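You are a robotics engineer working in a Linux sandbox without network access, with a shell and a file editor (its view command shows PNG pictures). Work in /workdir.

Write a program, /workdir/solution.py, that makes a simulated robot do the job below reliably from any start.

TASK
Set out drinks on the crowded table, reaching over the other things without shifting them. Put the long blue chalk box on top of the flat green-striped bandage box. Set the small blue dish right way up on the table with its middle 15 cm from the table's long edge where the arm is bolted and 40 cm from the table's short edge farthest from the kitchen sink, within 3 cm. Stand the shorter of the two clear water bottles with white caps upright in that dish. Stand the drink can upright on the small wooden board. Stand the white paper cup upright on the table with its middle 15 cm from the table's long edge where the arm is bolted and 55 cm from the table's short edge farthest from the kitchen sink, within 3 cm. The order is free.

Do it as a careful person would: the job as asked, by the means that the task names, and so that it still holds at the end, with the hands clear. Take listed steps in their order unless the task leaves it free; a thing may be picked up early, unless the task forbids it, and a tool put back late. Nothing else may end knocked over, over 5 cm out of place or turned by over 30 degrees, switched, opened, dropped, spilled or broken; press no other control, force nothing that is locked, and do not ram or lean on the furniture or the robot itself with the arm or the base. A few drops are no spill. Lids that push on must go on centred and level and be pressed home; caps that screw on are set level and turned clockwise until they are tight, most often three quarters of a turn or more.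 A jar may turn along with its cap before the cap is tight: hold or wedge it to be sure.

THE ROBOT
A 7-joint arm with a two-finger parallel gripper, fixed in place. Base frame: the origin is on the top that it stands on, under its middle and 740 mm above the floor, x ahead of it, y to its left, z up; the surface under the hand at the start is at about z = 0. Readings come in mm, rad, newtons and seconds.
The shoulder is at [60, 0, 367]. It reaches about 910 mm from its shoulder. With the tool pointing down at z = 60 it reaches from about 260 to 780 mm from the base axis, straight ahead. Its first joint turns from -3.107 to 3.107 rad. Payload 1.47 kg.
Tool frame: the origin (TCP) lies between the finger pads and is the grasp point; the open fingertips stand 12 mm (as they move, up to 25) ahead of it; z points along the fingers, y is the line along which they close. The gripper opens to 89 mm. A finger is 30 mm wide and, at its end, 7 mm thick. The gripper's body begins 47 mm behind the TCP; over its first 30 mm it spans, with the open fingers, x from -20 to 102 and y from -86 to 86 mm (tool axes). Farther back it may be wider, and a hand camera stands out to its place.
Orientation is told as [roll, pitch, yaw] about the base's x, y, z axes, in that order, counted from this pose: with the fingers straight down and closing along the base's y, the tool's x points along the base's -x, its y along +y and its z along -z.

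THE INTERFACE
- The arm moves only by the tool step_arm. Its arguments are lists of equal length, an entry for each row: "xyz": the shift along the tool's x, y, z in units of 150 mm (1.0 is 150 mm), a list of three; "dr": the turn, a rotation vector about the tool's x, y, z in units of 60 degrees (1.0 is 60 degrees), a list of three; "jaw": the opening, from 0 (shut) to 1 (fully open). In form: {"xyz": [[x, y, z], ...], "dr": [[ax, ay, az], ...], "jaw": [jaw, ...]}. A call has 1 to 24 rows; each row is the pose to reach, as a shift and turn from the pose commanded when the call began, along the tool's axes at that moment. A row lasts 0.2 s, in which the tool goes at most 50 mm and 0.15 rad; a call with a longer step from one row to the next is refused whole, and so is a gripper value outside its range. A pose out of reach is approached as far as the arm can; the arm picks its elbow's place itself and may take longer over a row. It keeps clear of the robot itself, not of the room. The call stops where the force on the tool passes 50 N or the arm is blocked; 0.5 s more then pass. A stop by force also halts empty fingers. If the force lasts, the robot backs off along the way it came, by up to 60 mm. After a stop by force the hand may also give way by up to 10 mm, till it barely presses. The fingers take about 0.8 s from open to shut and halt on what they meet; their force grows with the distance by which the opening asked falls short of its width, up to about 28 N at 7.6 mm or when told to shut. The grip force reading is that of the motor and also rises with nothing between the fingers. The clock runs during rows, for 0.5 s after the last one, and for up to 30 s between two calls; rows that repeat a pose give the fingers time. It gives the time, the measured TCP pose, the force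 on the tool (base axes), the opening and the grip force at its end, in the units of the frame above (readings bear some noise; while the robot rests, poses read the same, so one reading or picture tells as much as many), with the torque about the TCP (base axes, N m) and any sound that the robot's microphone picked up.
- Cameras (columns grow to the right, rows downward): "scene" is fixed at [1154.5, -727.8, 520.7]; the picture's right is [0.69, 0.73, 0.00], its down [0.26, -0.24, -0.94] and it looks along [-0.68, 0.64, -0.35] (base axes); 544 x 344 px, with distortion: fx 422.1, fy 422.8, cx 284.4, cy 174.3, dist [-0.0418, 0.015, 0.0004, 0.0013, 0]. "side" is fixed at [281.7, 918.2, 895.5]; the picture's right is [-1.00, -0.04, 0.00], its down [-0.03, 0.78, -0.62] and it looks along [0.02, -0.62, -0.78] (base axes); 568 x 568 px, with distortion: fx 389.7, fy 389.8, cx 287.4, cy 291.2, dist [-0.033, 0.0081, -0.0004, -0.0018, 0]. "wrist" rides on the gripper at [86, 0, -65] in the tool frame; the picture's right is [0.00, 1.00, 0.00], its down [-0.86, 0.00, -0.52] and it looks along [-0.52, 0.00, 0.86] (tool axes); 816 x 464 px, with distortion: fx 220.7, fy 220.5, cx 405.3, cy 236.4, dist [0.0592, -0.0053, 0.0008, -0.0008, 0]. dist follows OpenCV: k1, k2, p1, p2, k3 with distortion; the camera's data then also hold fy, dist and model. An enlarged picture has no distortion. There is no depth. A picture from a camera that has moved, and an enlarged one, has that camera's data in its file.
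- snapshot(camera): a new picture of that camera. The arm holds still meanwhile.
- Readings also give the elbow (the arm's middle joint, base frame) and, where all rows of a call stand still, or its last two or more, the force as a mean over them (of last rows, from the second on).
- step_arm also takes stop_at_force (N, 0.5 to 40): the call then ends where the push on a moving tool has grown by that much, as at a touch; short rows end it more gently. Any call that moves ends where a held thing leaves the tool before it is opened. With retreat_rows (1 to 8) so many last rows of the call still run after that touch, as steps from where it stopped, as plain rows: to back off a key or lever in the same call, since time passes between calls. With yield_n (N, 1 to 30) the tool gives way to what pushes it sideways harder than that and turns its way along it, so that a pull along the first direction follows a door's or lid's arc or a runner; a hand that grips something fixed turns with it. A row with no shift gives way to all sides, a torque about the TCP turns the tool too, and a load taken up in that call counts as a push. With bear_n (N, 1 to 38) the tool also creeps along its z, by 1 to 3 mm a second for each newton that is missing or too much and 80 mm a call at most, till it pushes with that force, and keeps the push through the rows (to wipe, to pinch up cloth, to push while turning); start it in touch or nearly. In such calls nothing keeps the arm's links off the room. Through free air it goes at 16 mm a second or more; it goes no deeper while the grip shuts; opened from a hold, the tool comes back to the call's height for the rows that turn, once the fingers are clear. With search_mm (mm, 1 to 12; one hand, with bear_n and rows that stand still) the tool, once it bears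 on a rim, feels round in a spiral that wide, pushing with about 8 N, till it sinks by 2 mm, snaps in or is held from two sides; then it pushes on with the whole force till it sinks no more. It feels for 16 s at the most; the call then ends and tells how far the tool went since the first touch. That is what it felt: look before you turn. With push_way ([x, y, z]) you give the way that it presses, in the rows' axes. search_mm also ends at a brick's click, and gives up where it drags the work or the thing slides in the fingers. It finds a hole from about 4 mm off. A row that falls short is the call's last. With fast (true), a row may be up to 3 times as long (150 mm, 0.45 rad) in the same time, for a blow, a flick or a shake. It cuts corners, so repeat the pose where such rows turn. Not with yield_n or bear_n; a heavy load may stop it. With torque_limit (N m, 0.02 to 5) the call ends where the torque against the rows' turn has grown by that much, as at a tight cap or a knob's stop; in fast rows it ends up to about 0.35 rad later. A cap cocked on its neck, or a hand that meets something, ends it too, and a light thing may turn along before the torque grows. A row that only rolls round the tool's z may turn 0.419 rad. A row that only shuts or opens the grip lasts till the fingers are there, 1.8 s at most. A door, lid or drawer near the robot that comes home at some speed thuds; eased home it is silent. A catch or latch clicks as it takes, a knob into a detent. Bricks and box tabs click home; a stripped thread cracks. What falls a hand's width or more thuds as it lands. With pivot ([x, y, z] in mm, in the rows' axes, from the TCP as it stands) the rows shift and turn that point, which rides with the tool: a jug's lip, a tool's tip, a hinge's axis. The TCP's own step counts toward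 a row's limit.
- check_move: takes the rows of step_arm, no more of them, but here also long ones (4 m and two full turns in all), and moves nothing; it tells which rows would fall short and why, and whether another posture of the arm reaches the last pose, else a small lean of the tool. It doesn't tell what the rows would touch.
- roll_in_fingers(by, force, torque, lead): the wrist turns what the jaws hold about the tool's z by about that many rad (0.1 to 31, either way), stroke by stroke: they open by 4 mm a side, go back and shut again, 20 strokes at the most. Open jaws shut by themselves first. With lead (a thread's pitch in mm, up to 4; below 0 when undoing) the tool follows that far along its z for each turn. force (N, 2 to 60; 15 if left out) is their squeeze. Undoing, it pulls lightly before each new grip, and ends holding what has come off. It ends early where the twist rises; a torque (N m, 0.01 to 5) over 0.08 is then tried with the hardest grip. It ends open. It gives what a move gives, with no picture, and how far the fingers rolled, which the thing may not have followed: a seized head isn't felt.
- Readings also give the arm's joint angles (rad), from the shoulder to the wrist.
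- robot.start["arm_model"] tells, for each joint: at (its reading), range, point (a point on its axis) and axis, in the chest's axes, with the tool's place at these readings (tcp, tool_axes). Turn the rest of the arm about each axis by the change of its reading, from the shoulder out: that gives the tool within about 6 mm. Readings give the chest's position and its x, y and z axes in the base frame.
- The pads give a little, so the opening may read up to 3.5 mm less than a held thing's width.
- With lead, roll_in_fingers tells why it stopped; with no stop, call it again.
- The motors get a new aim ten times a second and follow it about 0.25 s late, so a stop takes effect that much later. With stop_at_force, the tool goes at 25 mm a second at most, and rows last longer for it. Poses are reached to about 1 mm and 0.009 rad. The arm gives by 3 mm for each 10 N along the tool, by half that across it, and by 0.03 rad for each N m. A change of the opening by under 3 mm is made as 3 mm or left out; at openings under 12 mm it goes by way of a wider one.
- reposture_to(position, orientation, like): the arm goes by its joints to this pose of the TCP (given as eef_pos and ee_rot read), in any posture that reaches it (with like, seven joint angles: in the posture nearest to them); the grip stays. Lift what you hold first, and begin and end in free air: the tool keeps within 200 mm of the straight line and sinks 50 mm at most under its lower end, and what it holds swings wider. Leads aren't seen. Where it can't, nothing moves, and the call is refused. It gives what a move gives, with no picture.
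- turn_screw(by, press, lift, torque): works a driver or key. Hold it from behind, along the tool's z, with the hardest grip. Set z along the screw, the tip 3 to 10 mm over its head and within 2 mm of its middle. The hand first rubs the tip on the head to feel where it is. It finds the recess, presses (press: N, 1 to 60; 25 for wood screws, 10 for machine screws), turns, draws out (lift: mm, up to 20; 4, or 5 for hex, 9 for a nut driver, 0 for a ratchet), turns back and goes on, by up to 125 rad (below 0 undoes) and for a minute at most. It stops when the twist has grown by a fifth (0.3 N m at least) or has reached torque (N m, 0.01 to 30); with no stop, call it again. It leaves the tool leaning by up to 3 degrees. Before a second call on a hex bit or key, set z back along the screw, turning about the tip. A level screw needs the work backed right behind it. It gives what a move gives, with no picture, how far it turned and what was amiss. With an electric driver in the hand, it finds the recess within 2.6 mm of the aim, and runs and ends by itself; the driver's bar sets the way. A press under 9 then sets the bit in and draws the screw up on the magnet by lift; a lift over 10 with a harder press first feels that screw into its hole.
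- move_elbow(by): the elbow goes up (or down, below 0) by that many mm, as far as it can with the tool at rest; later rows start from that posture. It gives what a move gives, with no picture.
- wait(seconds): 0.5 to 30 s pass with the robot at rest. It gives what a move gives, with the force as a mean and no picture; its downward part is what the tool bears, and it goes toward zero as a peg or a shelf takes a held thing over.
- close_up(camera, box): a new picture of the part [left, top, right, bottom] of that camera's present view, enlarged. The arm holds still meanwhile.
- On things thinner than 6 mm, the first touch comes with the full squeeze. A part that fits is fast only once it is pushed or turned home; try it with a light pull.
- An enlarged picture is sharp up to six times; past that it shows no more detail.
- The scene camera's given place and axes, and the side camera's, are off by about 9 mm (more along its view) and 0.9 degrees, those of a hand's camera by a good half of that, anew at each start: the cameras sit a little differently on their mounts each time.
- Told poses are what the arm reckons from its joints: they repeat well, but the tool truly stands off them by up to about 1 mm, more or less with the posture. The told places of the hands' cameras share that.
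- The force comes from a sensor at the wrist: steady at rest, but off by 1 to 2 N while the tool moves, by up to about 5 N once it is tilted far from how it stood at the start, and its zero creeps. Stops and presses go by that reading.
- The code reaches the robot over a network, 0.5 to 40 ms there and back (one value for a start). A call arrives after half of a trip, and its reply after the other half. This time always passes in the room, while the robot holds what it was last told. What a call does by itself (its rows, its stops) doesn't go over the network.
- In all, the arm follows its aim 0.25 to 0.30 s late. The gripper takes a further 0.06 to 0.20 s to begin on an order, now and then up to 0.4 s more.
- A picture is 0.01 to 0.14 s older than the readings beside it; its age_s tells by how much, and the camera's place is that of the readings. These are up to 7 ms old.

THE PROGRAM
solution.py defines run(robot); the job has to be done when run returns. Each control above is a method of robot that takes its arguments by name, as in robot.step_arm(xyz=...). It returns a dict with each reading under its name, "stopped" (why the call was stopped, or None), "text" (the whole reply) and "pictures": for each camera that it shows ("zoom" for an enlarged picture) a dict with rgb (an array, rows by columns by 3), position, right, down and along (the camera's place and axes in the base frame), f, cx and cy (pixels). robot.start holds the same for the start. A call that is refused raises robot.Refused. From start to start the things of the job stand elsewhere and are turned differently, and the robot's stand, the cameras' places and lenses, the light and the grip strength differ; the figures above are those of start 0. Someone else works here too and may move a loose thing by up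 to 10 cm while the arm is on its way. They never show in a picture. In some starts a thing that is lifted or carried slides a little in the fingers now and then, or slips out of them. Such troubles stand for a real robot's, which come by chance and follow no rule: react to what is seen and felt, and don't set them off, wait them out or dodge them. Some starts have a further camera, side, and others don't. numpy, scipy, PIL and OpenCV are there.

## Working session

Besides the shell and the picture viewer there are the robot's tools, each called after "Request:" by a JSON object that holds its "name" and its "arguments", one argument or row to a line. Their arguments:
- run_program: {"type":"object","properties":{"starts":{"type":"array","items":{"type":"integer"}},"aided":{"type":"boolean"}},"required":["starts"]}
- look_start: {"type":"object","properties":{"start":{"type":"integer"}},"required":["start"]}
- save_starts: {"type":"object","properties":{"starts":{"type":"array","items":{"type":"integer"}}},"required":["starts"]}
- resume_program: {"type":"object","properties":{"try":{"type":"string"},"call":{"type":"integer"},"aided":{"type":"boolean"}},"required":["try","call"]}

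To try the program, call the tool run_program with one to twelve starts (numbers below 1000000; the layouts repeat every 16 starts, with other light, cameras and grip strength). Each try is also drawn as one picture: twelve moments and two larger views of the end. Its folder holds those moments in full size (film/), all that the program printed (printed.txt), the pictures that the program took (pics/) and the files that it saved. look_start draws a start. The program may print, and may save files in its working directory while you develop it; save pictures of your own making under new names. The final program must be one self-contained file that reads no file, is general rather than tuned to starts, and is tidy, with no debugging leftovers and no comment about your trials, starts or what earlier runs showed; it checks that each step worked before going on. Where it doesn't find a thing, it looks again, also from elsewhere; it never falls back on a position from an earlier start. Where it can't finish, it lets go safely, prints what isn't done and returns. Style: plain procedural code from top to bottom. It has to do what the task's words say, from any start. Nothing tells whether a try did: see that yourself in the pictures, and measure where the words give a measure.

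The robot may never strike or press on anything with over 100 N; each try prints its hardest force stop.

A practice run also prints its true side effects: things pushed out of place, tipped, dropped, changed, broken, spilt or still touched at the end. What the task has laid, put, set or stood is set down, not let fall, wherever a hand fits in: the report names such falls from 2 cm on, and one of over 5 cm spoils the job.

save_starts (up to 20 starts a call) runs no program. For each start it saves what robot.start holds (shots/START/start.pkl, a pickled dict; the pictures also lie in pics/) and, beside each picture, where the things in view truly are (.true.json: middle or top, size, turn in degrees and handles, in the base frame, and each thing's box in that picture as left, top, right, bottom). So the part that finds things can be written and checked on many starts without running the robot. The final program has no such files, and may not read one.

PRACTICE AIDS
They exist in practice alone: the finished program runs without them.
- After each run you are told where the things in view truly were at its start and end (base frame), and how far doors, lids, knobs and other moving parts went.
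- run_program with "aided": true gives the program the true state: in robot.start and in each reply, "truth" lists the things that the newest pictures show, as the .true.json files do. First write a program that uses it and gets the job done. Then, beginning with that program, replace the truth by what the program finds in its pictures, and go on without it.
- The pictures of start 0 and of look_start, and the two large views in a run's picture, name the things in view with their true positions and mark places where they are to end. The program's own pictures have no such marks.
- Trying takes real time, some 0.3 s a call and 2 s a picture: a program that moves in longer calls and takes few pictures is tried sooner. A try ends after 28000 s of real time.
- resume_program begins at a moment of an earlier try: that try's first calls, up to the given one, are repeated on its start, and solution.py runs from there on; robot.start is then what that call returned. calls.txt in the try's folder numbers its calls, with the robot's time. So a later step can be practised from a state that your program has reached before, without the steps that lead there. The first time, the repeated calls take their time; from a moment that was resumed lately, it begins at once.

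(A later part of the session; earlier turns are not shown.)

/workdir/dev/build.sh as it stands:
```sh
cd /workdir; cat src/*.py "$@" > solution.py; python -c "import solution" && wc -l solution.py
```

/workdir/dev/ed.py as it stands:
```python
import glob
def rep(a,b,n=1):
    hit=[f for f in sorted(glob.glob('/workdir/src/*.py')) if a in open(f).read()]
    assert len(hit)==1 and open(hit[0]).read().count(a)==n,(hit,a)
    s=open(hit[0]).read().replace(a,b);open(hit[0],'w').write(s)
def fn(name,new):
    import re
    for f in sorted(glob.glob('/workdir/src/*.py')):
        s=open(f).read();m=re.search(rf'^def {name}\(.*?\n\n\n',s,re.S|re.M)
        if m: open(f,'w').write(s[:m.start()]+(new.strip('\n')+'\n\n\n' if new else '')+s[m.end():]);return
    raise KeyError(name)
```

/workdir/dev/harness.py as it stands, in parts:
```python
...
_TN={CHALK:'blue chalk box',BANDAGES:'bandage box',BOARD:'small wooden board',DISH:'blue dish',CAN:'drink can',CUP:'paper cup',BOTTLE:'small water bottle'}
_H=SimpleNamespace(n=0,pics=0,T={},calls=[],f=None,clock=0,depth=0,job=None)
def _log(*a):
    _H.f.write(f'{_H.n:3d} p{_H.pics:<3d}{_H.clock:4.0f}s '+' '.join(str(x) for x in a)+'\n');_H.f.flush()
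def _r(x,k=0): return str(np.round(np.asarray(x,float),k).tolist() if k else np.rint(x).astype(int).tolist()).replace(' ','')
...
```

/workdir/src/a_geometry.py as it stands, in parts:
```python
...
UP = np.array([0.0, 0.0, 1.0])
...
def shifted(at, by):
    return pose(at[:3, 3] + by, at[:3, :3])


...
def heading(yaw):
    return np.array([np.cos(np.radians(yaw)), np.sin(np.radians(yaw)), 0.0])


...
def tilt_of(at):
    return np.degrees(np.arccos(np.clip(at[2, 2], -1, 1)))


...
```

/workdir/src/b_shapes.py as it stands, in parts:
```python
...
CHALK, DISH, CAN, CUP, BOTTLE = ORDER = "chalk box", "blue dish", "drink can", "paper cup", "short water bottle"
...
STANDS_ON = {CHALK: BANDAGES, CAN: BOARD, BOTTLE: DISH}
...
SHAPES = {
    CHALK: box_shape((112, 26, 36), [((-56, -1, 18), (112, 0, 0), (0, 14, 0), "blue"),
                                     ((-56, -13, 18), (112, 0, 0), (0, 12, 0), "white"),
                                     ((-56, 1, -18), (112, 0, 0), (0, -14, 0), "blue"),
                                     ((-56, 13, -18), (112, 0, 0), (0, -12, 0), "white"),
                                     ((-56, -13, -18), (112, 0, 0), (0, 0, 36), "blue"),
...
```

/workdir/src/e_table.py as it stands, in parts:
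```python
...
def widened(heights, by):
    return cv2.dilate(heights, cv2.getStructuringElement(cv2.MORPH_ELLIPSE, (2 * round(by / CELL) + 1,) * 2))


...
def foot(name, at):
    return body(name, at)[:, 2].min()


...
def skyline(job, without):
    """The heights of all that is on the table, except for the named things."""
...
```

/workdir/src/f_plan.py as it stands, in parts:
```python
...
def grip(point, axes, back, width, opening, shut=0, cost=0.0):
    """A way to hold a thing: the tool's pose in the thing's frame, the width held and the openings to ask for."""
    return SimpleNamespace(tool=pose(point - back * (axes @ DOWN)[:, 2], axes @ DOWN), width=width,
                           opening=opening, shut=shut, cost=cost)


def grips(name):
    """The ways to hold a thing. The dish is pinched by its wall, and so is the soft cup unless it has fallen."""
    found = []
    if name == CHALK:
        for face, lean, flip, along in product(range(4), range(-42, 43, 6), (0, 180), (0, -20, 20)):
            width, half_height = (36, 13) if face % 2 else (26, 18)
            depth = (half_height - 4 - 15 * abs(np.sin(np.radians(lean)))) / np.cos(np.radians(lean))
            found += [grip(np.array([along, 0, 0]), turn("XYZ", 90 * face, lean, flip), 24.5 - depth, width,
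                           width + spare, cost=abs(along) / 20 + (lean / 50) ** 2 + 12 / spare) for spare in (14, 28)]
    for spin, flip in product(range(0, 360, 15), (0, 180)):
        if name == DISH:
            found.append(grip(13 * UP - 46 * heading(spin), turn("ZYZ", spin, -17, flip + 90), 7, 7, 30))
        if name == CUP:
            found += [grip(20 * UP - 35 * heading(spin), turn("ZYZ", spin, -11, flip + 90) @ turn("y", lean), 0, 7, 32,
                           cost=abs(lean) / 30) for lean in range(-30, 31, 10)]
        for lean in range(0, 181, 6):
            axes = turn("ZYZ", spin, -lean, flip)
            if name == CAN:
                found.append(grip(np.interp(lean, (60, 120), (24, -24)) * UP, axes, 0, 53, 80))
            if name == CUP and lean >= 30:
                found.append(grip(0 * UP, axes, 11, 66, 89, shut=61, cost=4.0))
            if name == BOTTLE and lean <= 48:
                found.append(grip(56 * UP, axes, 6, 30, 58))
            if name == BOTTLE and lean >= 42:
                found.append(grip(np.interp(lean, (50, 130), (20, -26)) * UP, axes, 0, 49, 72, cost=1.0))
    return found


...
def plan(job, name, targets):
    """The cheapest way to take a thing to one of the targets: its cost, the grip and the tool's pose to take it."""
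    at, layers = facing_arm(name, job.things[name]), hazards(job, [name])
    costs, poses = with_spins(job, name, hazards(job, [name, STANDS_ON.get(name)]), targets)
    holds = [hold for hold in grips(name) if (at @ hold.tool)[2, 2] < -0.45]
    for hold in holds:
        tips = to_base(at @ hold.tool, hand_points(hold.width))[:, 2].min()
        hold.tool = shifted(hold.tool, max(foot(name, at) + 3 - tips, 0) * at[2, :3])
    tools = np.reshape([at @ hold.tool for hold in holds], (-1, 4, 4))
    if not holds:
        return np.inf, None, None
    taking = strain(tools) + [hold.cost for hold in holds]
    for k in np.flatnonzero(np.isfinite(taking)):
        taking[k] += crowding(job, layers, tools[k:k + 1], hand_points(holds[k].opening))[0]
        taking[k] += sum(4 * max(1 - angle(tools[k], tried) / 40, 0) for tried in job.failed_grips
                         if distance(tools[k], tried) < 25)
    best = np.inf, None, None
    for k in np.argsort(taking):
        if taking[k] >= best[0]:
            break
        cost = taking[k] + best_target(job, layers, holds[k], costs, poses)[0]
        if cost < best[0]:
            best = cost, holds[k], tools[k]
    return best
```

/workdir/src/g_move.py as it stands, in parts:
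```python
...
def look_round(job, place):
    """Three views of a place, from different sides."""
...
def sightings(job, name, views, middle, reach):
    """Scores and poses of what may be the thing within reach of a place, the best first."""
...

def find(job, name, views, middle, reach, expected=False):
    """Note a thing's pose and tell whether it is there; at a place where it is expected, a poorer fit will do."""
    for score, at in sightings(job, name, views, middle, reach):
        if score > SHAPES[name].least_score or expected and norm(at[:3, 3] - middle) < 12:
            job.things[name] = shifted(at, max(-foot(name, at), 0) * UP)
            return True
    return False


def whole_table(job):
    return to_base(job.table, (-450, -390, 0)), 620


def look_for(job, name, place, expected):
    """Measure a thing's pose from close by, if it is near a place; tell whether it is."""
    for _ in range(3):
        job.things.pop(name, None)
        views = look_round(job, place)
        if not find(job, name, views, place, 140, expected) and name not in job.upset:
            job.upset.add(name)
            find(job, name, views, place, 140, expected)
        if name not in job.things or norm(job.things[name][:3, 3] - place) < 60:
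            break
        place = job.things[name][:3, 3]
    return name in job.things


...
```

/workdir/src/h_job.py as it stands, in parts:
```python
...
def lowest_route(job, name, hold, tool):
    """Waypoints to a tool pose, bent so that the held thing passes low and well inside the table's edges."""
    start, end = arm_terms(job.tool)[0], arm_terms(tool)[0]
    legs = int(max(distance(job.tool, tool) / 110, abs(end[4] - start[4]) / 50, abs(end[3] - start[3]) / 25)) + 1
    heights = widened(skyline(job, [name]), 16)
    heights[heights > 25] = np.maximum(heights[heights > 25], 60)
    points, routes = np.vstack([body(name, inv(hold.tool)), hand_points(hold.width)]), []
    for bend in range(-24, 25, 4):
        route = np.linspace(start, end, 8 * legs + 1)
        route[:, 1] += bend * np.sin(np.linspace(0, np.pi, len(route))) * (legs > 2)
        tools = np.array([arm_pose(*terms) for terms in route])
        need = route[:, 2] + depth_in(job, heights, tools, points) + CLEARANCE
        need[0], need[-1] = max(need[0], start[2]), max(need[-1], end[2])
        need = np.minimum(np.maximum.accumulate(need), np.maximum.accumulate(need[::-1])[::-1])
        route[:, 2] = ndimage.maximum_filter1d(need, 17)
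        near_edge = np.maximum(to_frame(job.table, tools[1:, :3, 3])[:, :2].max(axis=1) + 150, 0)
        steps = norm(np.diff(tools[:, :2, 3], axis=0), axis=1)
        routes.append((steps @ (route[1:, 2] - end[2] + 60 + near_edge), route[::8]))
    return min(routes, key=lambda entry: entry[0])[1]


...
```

```bash
cd /workdir && grep -n "blue dish" runs/017_start204/log.txt | cut -c1-140 | sed -n '14,26p'; grep INJECTED runs/017_start204/log.txt;  grep -h "paper cup" runs/017_start215/log.txt | grep -v "search\|work_on" | cut -c1-120| sed -n '5,22p'; for r in 205 214; do grep -n INJECTED runs/017_start$r/log.txt; done
```

```text
47:177 p46  229s plan blue dish cost 0.5 [401,37,32,17,-74,4] w7/30
48:182 p47  238s still_there blue dish True 0.82 d0.0
49:185 p48  241s still_there blue dish True 0.74 d0.0
50:186 p48  243s take blue dish True w8.0 ff27.9 q[0.8,0.5,-0.1,2.3,2.2,0.1,-0.7]
54:207 p51  277s search blue dish r140 fallen 0.81 [337,302,12] t2 err[-1.9,-0.5,-0.5] T0 | 0.81 d24
55:207 p51  277s work_on blue dish -> True
96:386 p93  490s search blue dish r140 fallen 0.81 [337,302,12] t2 err[-2.1,-0.5,-0.7] T0 | 0.81 d23
102:413 p98  525s    moved: blue dish [10,31,2] tilt 177
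103:414 p98  526s    moved: blue dish [1,-4,-2] tilt 180
109:444 p107 554s search blue dish r140 fallen 0.52 [349,329,15] t180 err[-0.8,-0.8,1.8] T180 | 0.53 d24
122:490 p118 615s search blue dish r140 fallen 0.50 [348,329,14] t180 err[-1.5,-0.7,1.4] T180 | 0.53 d23
129:515 p124 649s still_there blue dish True 0.74 d0.0
135:551 p133 690s search blue dish r140 fallen 0.50 [348,330,10] t180 err[-0.9,-0.5,-3.0] T180 | 0.52 d24
 69 p20  102s INJECTED drop chalk box [564,241,155] [550.0, 226.0, 42.0] 14
156 p40  209s INJECTED drop blue dish [387,259,98] [410.0, 281.0, 13.0] 0
240 p59  317s INJECTED drop drink can [345,11,134] [371.0, 12.0, 53.0] 0
325 p79  420s INJECTED drop paper cup [708,-9,183] [744.0, -11.0, 80.0] 0
415 p98  527s INJECTED drop short water bottle [403,306,239] [457.0, 249.0, 33.0] 82
419 p109 514s plan paper cup cost 1.4 [738,-58,99,14,29,-5] w7/32
424 p110 522s still_there paper cup True 0.70 d0.0
427 p111 526s still_there paper cup True 0.60 d0.0
428 p111 527s take paper cup True w7.6 ff26.5 q[-1.0,1.1,-0.1,1.1,-0.1,0.7,-0.4]
437 p111 541s INJECTED drop paper cup [434,-165,145] [421.0, -174.0, 41.0] 15
458 p117 561s plan paper cup cost 0.6 [372,-22,57,20,40,-2] w7/32
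463 p118 568s still_there paper cup True 0.52 d0.0
466 p119 573s still_there paper cup True 0.49 d0.0
467 p119 574s take paper cup True w7.1 ff26.1 q[-2.9,-0.6,2.4,2.7,-0.7,-0.5,0.1]
20: 69 p20  101s INJECTED drop chalk box [553,228,156] [569.0, 199.0, 30.0] 95
55:187 p55  248s INJECTED drop blue dish [495,281,147] [461.0, 313.0, 13.0] 0
82:314 p87  393s INJECTED drop drink can [374,51,136] [403.0, 45.0, 53.0] 0
114:440 p114 541s INJECTED drop paper cup [268,214,116] [266.0, 217.0, 35.0] 0
134:525 p133 642s INJECTED drop short water bottle [448,320,239] [380.0, 257.0, 24.0] 90
19: 69 p20  104s INJECTED drop chalk box [571,249,156] [572.0, 249.0, 50.0] 19
47:181 p47  243s INJECTED drop blue dish [346,268,97] [361.0, 282.0, 13.0] 0
85:327 p80  434s INJECTED drop drink can [456,126,145] [419.0, 83.0, 27.0] 90
119:474 p114 616s INJECTED drop paper cup [379,223,137] [395.0, 233.0, 35.0] 0
139:562 p133 730s INJECTED drop short water bottle [782,352,239] [782.0, 324.0, 63.0] 0
```

```bash
cd /workdir && python - <<'EOF'
exec(open('dev/ed.py').read())
rep('''    heights = widened(skyline(job, [name]), 16)
    heights[heights > 25] = np.maximum(heights[heights > 25], 60)
''','''    heights = widened(np.maximum(skyline(job, [name]), np.float32(60) * (job.clutter > 25)), 16)
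''')
fn('find','''
def find(job, name, views, middle, reach, expected=False):
    """Note a thing's pose and tell whether it is there; at a place where it is expected, a poorer fit will do.

    A thing that isn't seen standing is searched for in all attitudes from then on.
    """
    for score, at in sightings(job, name, views, middle, reach):
        if score > SHAPES[name].least_score or (expected and norm(at[:3, 3] - middle) < 12):
            job.things[name] = shifted(at, max(-foot(name, at), 0) * UP)
            return True
    if name in job.upset:
        return False
    job.upset.add(name)
    return find(job, name, views, middle, reach, expected)
''')
fn('look_for','''
def look_for(job, name, place, expected):
    """Measure a thing's pose from close by, if it is near a place; tell whether it is."""
    for _ in range(3):
        job.things.pop(name, None)
        if not find(job, name, look_round(job, place), place, 140, expected):
            return False
        if norm(job.things[name][:3, 3] - place) < 60:
            break
        place = job.things[name][:3, 3]
    return True
''')
EOF
cat > dev/resume.py <<'EOF'


# resumed tries: things that have fallen are pointed out
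_ch=clutter_heights
def clutter_heights(job,views):
    for name in ORDER:
        c=np.array(_H.T[_TN[name]]['centre'])
        if _H.T[_TN[name]]['tilt']>20 or name not in job.things or norm(job.things[name][:3,3]-c)>15:
            job.things.pop(name,None);job.first_poses.pop(name,None);job.upset.add(name);find(job,name,views,c,40,True)
    return _ch(job,views)
EOF
sh dev/build.sh dev/harness.py dev/resume.py; sed -n '424,429p' runs/016_start215/calls.txt
```

```text
1296 solution.py
424 548.0 s step_arm
425 549.8 s step_arm
426 551.3 s step_arm
427 552.5 s step_arm
428 553.9 s reposture_to
429 554.9 s wait
```

Request:
{"name": "resume_program", "arguments": {
  "try": "016_start215",
  "call": 427,
  "aided": true
}}

```text
start 215: the program ran to its end; ended at 619 s after 38 calls; force stops 0; side effects: paper cup tipped; paper cup was dropped, not set down; paper cup was let fall 7 cm into its place; picture: runs/018_start215/film.png
truly, at the start (base frame, mm): blue chalk box middle [519.0, -226.0, 43.0], turned -2.0 degrees; bandage box middle [768.0, -216.0, 31.0], turned -12.0 degrees; blue dish middle [608.0, -218.0, 24.0], turned 0.0 degrees; bare table strip top [220.0, 0.0, 0.0], turned 0.0 degrees; small water bottle middle [826.0, -312.0, 63.0], turned -50.0 degrees; drink can middle [273.0, -130.0, 53.0], turned -9.0 degrees; small wooden board middle [548.0, -222.0, 6.0], turned 0.0 degrees; paper cup middle [493.0, -626.0, 80.0], turned -27.0 degrees; marker cap middle [168.0, -425.0, 72.0], turned -69.0 degrees; flashlight switch middle [225.0, -537.0, 60.0], slid to -0.0 (shut 0.0, open 7.0); vitamin bottle cap middle [352.0, -521.0, 71.0], turned 105.0 degrees; green marker middle [134.0, -442.0, 47.0], turned -69.0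 degrees; flashlight middle [231.0, -547.0, 47.0], turned 101.0 degrees; green cup middle [251.0, -423.0, 29.0], turned 176.0 degrees; cherry drink bottle cap middle [-21.0, -354.0, 145.0], turned 15.0 degrees; wrist strap middle [244.0, -559.0, 44.0]
truly, at the end (base frame, mm): blue chalk box middle [768.0, -218.0, 59.0], turned -12.0 degrees; bandage box middle [769.0, -216.0, 31.0], turned -12.0 degrees; blue dish middle [455.0, -26.0, 13.0], turned 16.0 degrees; bare table strip top [220.0, 0.0, 0.0], turned 0.0 degrees; small water bottle middle [826.0, -312.0, 63.0], turned -50.0 degrees; drink can middle [548.0, -224.0, 64.0], turned -43.0 degrees; small wooden board middle [548.0, -222.0, 6.0], turned 0.0 degrees; paper cup middle [367.0, -153.0, 34.0], turned -147.0 degrees; low grey mug middle [410.0, -351.0, 32.0], turned 25.0 degrees; tub lid middle [56.0, -263.0, 44.0], turned 0.0 degrees; marker cap middle [168.0, -425.0, 72.0], turned -69.0 degrees; green cup middle [251.0, -423.0, 29.0], turned 176.0 degrees; clear tub middle [56.0, -263.0, 23.0], turned 0.0 degrees; white mug middle [371.0, -455.0, 42.0], turned -173.0 degrees; berry drink bottle cap middle [-41.0, -280.0, 123.0], turned -20.0 degrees; cherry drink bottle cap middle [-21.0, -354.0, 145.0], turned 15.0 degrees
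truly, parts that move: flashlight switch slides from 0 (shut) to 7 (open) mm: -0 at the start, -0 to -0 on the way, -0 at the end; red tin lid turns from 0 (shut) to 108 (open) degrees: -0 at the start, -0 to -0 on the way, -0 at the end; thick catalog cover turns from 0 (shut) to 175 (open) degrees: -0 at the start, -0 to -0 on the way, -0 at the end; large glasses case lid turns from 0 (shut) to 108 (open) degrees: -0 at the start, -0 to -0 on the way, -0 at the end; phone lid turns from 0 (shut) to 155 (open) degrees: -0 at the start, -0 to -0 on the way, -0 at the end
b, name):
           ~~~~~~^^^^^^^^^^^
  File "solution.py", line 980, in locate
    if name in job.things and look_for(job, name, job.things[name][:3, 3], True):
                              ~~~~~~~~^^^^^^^^^^^^^^^^^^^^^^^^^^^^^^^^^^^^^^^^^^
  File "solution.py", line 970, in look_for
    if not find(job, name, look_round(job, place), place, 140, expected):
                           ~~~~~~~~~~^^^^^^^^^^^^
  File "solution.py", line 906, in look_round
    views.append(look_at(job, place, 150))
                 ~~~~~~~^^^^^^^^^^^^^^^^^
  File "solution.py", line 887, in look_at
    lens = job.robot.start["pictures"]["wrist"]
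           ~~~~~~~~~~~~~~~~~~~~~~~~~~~^^^^^^^^^
KeyError: 'wrist'
```

```bash
cd /workdir && cat >> dev/resume.py <<'EOF'
_run2=run
def run(robot):
    robot.start["pictures"]=robot.snapshot(camera="wrist")["pictures"];_run2(robot)
EOF
sh dev/build.sh dev/harness.py dev/resume.py
```

```text
1299 solution.py
```

Request:
{"name": "resume_program", "arguments": {
  "try": "016_start215",
  "call": 427,
  "aided": true
}}

```text
start 215: the program ran to its end; ended at 1011 s after 356 calls; force stops 0; side effects: paper cup tipped; picture: runs/019_start215/film.png
truly, at the start (base frame, mm): blue chalk box middle [519.0, -226.0, 43.0], turned -2.0 degrees; bandage box middle [768.0, -216.0, 31.0], turned -12.0 degrees; blue dish middle [608.0, -218.0, 24.0], turned 0.0 degrees; bare table strip top [220.0, 0.0, 0.0], turned 0.0 degrees; small water bottle middle [826.0, -312.0, 63.0], turned -50.0 degrees; drink can middle [273.0, -130.0, 53.0], turned -9.0 degrees; small wooden board middle [548.0, -222.0, 6.0], turned 0.0 degrees; paper cup middle [493.0, -626.0, 80.0], turned -27.0 degrees; marker cap middle [168.0, -425.0, 72.0], turned -69.0 degrees; flashlight switch middle [225.0, -537.0, 60.0], slid to -0.0 (shut 0.0, open 7.0); vitamin bottle cap middle [352.0, -521.0, 71.0], turned 105.0 degrees; green marker middle [134.0, -442.0, 47.0], turned -69.0 degrees; flashlight middle [231.0, -547.0, 47.0], turned 101.0 degrees; green cup middle [251.0, -423.0, 29.0], turned 176.0 degrees; cherry drink bottle cap middle [-21.0, -354.0, 145.0], turned 15.0 degrees; wrist strap middle [244.0, -559.0, 44.0]
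truly, at the end (base frame, mm): blue chalk box middle [768.0, -218.0, 59.0], turned -12.0 degrees; bandage box middle [769.0, -216.0, 31.0], turned -12.0 degrees; blue dish middle [455.0, -26.0, 13.0], turned 16.0 degrees; bare table strip top [220.0, 0.0, 0.0], turned 0.0 degrees; small water bottle middle [456.0, -28.0, 67.0], turned -32.0 degrees; drink can middle [548.0, -224.0, 64.0], turned -43.0 degrees; small wooden board middle [548.0, -222.0, 6.0], turned 0.0 degrees; paper cup middle [611.0, 23.0, 34.0], turned -96.0 degrees; small water bottle cap middle [456.0, -28.0, 128.0], turned -32.0 degrees; red wooden block middle [678.0, -230.0, 21.0], turned -1.0 degrees; large glasses case lid middle [647.0, -368.0, 45.0], turned to -0.0 degrees (shut 0.0, open 108.0); white memo pad middle [766.0, -226.0, 10.0], turned -8.0 degrees; large glasses case middle [647.0, -368.0, 14.0], turned -62.0 degrees; green cup middle [511.0, -382.0, 29.0], turned 55.0 degrees; water bottle cap middle [814.0, -438.0, 186.0], turned -35.0 degrees; green cup middle [766.0, -387.0, 29.0], turned -117.0 degrees
truly, parts that move: flashlight switch slides from 0 (shut) to 7 (open) mm: -0 at the start, -0 to -0 on the way, -0 at the end; large glasses case lid turns from 0 (shut) to 108 (open) degrees: -0 at the start, -0 to -0 on the way, -0 at the end; red tin lid turns from 0 (shut) to 108 (open) degrees: -0 at the start, -0 to -0 on the way, -0 at the end; thick catalog cover turns from 0 (shut) to 175 (open) degrees: -0 at the start, -0 to -0 on the way, -0 at the end; phone lid turns from 0 (shut) to 155 (open) degrees: -0 at the start, -0 to -0 on the way, -0 at the end
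The chalk box is in its place.
The blue dish is in its place.
The drink can is in its place.
Not done: the paper cup is not in its place.
The short water bottle is in its place.
```

```bash
cd /workdir; cut -c1-150 runs/019_start215/log.txt | head -50
```

```text
  9 p3   560s find_table_colour [0.04,-0.32,4.98]
  9 p3   560s find_table [858.0,128.5,0.0] -0.2
 37 p12  593s find_mount [1.4,2.2,-1.4]
 37 p12  593s find_table [853.5,123.5,0.0] -0.0
 37 p12  593s search chalk box r620 0.61 [767,-218,59] t1 err[-0.8,-0.2,-0.1] T0
 37 p12  593s search drink can r620 0.41 [548,-224,65] t0 err[-0.4,-0.5,0.6] T0 | 0.28 d291
 37 p12  593s search paper cup r620 0.40 [392,-456,45] t0 err[24.5,-302.7,10.8] T80 | 0.34 d98
 37 p12  593s search short water bottle r620 0.64 [825,-313,63] t0 err[-0.7,-1.0,-0.1] T0 | 0.43 d129
 37 p12  593s search tall water bottle r620 0.55 [814,-439,99] t0 | 0.36 d136
 37 p12  593s search blue dish r620 0.82 [454,-26,11] t0 err[-0.8,-0.3,-1.7] T0
 37 p12  593s search bandage box r620 0.43 [766,-217,30] t0 err[-2.5,-0.5,-0.7] T0 | 0.26 d565
 37 p12  593s search wooden board r620 0.55 [547,-222,6] t0 err[-1.2,-0.0,-0.1] T0 | 0.28 d691
 37 p12  593s search paper cup r40 fallen 0.45 [367,-154,35] t79 err[-0.0,-0.7,0.7] T80 | 0.25 d20
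 46 p15  623s search paper cup r140 fallen 0.41 [367,-154,34] t81 err[-0.1,-0.9,-0.4] T80 | 0.24 d33
 46 p15  623s plan paper cup cost 34.2 [340,-26,47,20,-20,-7] w66/89
 46 p15  623s plan paper cup cost 36.5 [340,-26,47,20,-20,-7] w66/89
 46 p15  623s plan paper cup cost 4.4 [342,-27,47,8,-21,-3] w66/89
 51 p16  631s still_there paper cup True 0.50 d0.0
 54 p17  635s still_there paper cup True 0.43 d8.5
 55 p17  637s take paper cup True w62.9 ff6.5 q[-0.2,0.4,-0.4,2.7,-0.7,-0.1,1.0]
 62 p17  650s    stopped: stopped in row 24: the force on the  [582,13,49] F [-0.3,0.3,0.3] w 62.4
 63 p17  651s set_down True [522,1,49,7,0,0] dz3.0 F[-0.3,0.3,0.6] q[0.0,0.6,-0.0,2.1,0.0,0.3,-0.0]
 75 p20  664s search paper cup r140 fallen 0.40 [583,6,34] t79 err[0.7,-1.4,-0.2] T81 | 0.21 d16
 75 p20  664s work_on paper cup -> False
 84 p23  673s search paper cup r140 fallen 0.39 [582,6,33] t79 err[0.5,-1.4,-0.8] T81 | 0.22 d8
 84 p23  673s plan paper cup cost 2.7 [506,4,56,56,-33,0] w7/32
 89 p24  682s still_there paper cup True 0.50 d0.0
 90 p24  684s    moved: paper cup [0,-3,-1] tilt 80
 90 p24  684s    stopped: stopped in row 5: the force on the t [559,10,107] F [-0.2,-0.3,0.6] w 32.1
 93 p24  688s take paper cup FALSE w32.1 ff0.0 q[-0.1,0.2,0.0,2.8,-0.2,-0.8,0.6]
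102 p27  696s search paper cup r140 fallen 0.41 [582,3,34] t79 err[0.4,-1.5,0.5] T80 | 0.22 d11
102 p27  696s work_on paper cup -> False
111 p30  707s search paper cup r140 fallen 0.40 [582,3,34] t79 err[0.3,-1.5,-0.2] T80 | 0.22 d12
111 p30  707s plan paper cup cost 2.8 [508,-3,56,56,35,4] w7/32
116 p31  717s still_there paper cup True 0.50 d0.0
117 p31  718s    stopped: stopped in row 5: the force on the t [559,-3,108] F [0.3,-0.2,0.4] w 32.1
120 p31  723s take paper cup FALSE w32.1 ff0.1 q[0.1,0.2,-0.0,2.8,0.0,-0.8,-0.6]
129 p34  732s search paper cup r140 fallen 0.41 [582,5,34] t79 err[0.9,-1.0,-0.4] T81 | 0.25 d25
129 p34  732s work_on paper cup -> False
138 p37  742s search paper cup r140 fallen 0.41 [582,5,34] t79 err[0.9,-0.9,0.2] T81 | 0.25 d26
138 p37  742s plan paper cup cost 4.0 [507,3,63,57,134,6] w7/32
143 p38  753s still_there paper cup True 0.51 d0.0
144 p38  755s    stopped: stopped in row 6: the force on the t [552,-6,108] F [0.2,0.0,0.5] w 32.1
147 p38  759s take paper cup FALSE w32.1 ff0.3 q[-0.3,0.2,-0.1,2.7,-0.6,-0.8,-2.1]
156 p41  769s search paper cup r140 fallen 0.40 [581,4,33] t79 err[1.0,-1.6,-0.6] T81 | 0.24 d22
156 p41  769s work_on paper cup -> False
165 p44  779s search paper cup r140 fallen 0.40 [581,4,34] t79 err[1.0,-1.8,0.0] T81 | 0.24 d12
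165 p44  779s plan paper cup cost 4.5 [507,-2,69,60,-119,-10] w7/32
170 p45  790s still_there paper cup True 0.47 d0.0
171 p45  791s    moved: paper cup [4,-3,0] tilt 80
```

```bash
cd /workdir && python - <<'EOF'
exec(open('dev/ed.py').read())
rep('def grips(name):','def grips(name, fallen):')
rep('''        if name == CUP:
            found += [grip(20''','''        if name == CUP and not fallen:
            found += [grip(20''')
rep('''            if name == CUP and lean >= 30:
                found.append(grip(0 * UP, axes, 11, 66, 89, shut=61, cost=4.0))''','''            if name == CUP and fallen and lean >= 30:
                found.append(grip(0 * UP, axes, 11, 66, 89, shut=60))''')
rep('''for hold in grips(name) if''','''for hold in grips(name, tilt_of(at) > 45) if''')
EOF
sh dev/build.sh dev/harness.py dev/resume.py
```

```text
1299 solution.py
```

Request:
{"name": "resume_program", "arguments": {
  "try": "016_start215",
  "call": 427,
  "aided": true
}}

```text
start 215: the program ran to its end; ended at 897 s after 245 calls; force stops 0; side effects: none; picture: runs/020_start215/film.png
truly, at the start (base frame, mm): blue chalk box middle [519.0, -226.0, 43.0], turned -2.0 degrees; bandage box middle [768.0, -216.0, 31.0], turned -12.0 degrees; blue dish middle [608.0, -218.0, 24.0], turned 0.0 degrees; bare table strip top [220.0, 0.0, 0.0], turned 0.0 degrees; small water bottle middle [826.0, -312.0, 63.0], turned -50.0 degrees; drink can middle [273.0, -130.0, 53.0], turned -9.0 degrees; small wooden board middle [548.0, -222.0, 6.0], turned 0.0 degrees; paper cup middle [493.0, -626.0, 80.0], turned -27.0 degrees; marker cap middle [168.0, -425.0, 72.0], turned -69.0 degrees; flashlight switch middle [225.0, -537.0, 60.0], slid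 to -0.0 (shut 0.0, open 7.0); vitamin bottle cap middle [352.0, -521.0, 71.0], turned 105.0 degrees; green marker middle [134.0, -442.0, 47.0], turned -69.0 degrees; flashlight middle [231.0, -547.0, 47.0], turned 101.0 degrees; green cup middle [251.0, -423.0, 29.0], turned 176.0 degrees; cherry drink bottle cap middle [-21.0, -354.0, 145.0], turned 15.0 degrees; wrist strap middle [244.0, -559.0, 44.0]
truly, at the end (base frame, mm): blue chalk box middle [768.0, -218.0, 59.0], turned -12.0 degrees; bandage box middle [769.0, -216.0, 31.0], turned -12.0 degrees; blue dish middle [455.0, -26.0, 13.0], turned 16.0 degrees; bare table strip top [220.0, 0.0, 0.0], turned 0.0 degrees; small water bottle middle [455.0, -28.0, 67.0], turned -33.0 degrees; drink can middle [548.0, -224.0, 64.0], turned -43.0 degrees; small wooden board middle [548.0, -222.0, 6.0], turned 0.0 degrees; paper cup middle [305.0, -27.0, 35.0], turned -107.0 degrees; small water bottle cap middle [455.0, -28.0, 128.0], turned -33.0 degrees; red wooden block middle [678.0, -230.0, 21.0], turned -1.0 degrees; large glasses case lid middle [647.0, -368.0, 45.0], turned to -0.0 degrees (shut 0.0, open 108.0); white memo pad middle [766.0, -226.0, 10.0], turned -8.0 degrees; large glasses case middle [647.0, -368.0, 14.0], turned -62.0 degrees; green cup middle [511.0, -382.0, 29.0], turned 55.0 degrees; water bottle cap middle [814.0, -438.0, 186.0], turned -35.0 degrees; green cup middle [766.0, -387.0, 29.0], turned -117.0 degrees
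truly, parts that move: flashlight switch slides from 0 (shut) to 7 (open) mm: -0 at the start, -0 to -0 on the way, -0 at the end; large glasses case lid turns from 0 (shut) to 108 (open) degrees: -0 at the start, -0 to -0 on the way, -0 at the end; red tin lid turns from 0 (shut) to 108 (open) degrees: -0 at the start, -0 to -0 on the way, -0 at the end; thick catalog cover turns from 0 (shut) to 175 (open) degrees: -0 at the start, -0 to -0 on the way, -0 at the end; phone lid turns from 0 (shut) to 155 (open) degrees: -0 at the start, -0 to -0 on the way, -0 at the end
The chalk box is in its place.
The blue dish is in its place.
The drink can is in its place.
The paper cup is in its place.
The short water bottle is in its place.
```

```bash
cd /workdir; cut -c1-150 runs/020_start215/log.txt | sed -n '14,50p' | grep -v work_on
```

```text
 46 p15  626s search paper cup r140 fallen 0.36 [366,-154,33] t79 err[-0.8,-0.9,-0.9] T80 | 0.23 d24
 46 p15  626s plan paper cup cost 30.0 [339,-26,45,18,-21,-7] w66/89
 46 p15  626s plan paper cup cost 3.0 [339,-26,45,18,159,-7] w66/89
 51 p16  637s still_there paper cup True 0.43 d0.0
 54 p17  642s still_there paper cup True 0.28 d0.0
 55 p17  644s take paper cup True w62.0 ff6.0 q[-2.7,-0.7,2.2,2.8,-0.8,-0.6,-1.8]
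 57 p17  646s REFUSED reposture_to it found no way there; nothing moved
 61 p17  658s REFUSED reposture_to it found no way there; nothing moved
 65 p17  669s REFUSED reposture_to it found no way there; nothing moved
 69 p17  680s REFUSED reposture_to it found no way there; nothing moved
 75 p17  698s    stopped: stopped in row 22: the force on the  [574,13,43] F [-0.2,0.1,0.1] w 62.0
 76 p17  700s set_down True [514,1,43,60,0,0] dz2.4 F[-0.2,0.0,0.3] q[-2.5,-1.3,2.6,2.3,0.0,-1.3,0.7]
 88 p20  715s search paper cup r140 fallen 0.53 [584,11,34] t0 err[-1.4,-1.2,-1.2] T0 | 0.40 d69
 97 p23  725s search paper cup r140 fallen 0.53 [584,11,34] t0 err[-1.5,-1.2,-1.1] T0 | 0.39 d69
 97 p23  725s plan paper cup cost 0.7 [490,2,55,11,74,-3] w7/32
102 p24  734s still_there paper cup True 0.45 d0.0
105 p25  739s still_there paper cup True 0.41 d0.0
106 p25  740s take paper cup True w6.9 ff26.8 q[0.1,0.6,-0.1,2.3,-0.2,0.1,-1.1]
114 p25  755s    stopped: stopped in row 19: the force on the  [339,-21,55] F [-0.2,0.6,0.5] w 6.9
115 p25  756s set_down True [279,-4,55,-11,-77,-3] dz0.3 F[0.0,0.5,0.5] q[-0.0,0.2,-0.0,2.7,-0.1,0.3,1.5]
127 p28  769s search paper cup r140 fallen 0.45 [304,-29,34] t0 err[-0.9,-1.9,-0.7] T0 | 0.34 d70
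136 p31  777s search blue dish r140 0.80 [454,-27,12] t0 err[-1.1,-1.4,-0.9] T0
147 p34  788s search short water bottle r140 0.54 [825,-313,62] t0 err[-1.0,-1.0,-1.2] T0 | 0.36 d130
147 p34  788s plan short water bottle cost 1.7 [823,-22,124,36,0,0] w30/58
152 p35  796s still_there short water bottle True 0.48 d0.0
155 p36  800s still_there short water bottle True 0.51 d0.0
156 p36  801s take short water bottle True w29.5 ff26.9 q[-0.4,1.2,-0.0,1.0,0.0,0.3,-0.0]
164 p37  814s still_there blue dish True 0.76 d0.0
167 p37  820s    stopped: stopped in row 23: the force on the  [452,-28,130] F [0.3,-0.5,0.9] w 29.5
168 p37  822s set_down True [392,-4,130,36,0,0] dz1.9 F[0.2,-0.2,0.9] q[-0.1,0.3,0.0,2.9,0.0,-0.7,0.0]
180 p40  834s search short water bottle r140 0.41 [451,-29,65] t3 err[-3.9,-1.1,-2.5] T0
189 p43  842s search short water bottle r140 0.41 [451,-29,64] t3 err[-3.9,-1.3,-2.6] T0
198 p46  851s search blue dish r140 0.79 [454,-27,11] t0 err[-0.9,-1.4,-1.7] T0
207 p49  859s search paper cup r140 fallen 0.45 [304,-29,34] t0 err[-0.8,-1.9,-0.5] T0 | 0.32 d70
```

```bash
cd /workdir && cat > dev/shifts.py <<'EOF'


# fault injection: once a thing is gripped, the believed place of its base is shifted
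_take=take;_S=SimpleNamespace(rng=None,done=set())
def take(job,name,hold,tool):
    _S.rng=_S.rng or np.random.default_rng(int(abs(job.robot.start['eef_pos'][0])*10))
    out=_take(job,name,hold,tool)
    if out and name in STANDS_ON and name not in _S.done:
        _S.done.add(name);b=STANDS_ON[name]
        by=_S.rng.uniform(15,100)*heading(_S.rng.uniform(0,360))
        job.things[b]=shifted(job.things[b],by);_log('INJECTED shift',b,_r(by))
    return out
EOF
sh dev/build.sh dev/harness.py dev/shifts.py
```

```text
1298 solution.py
```

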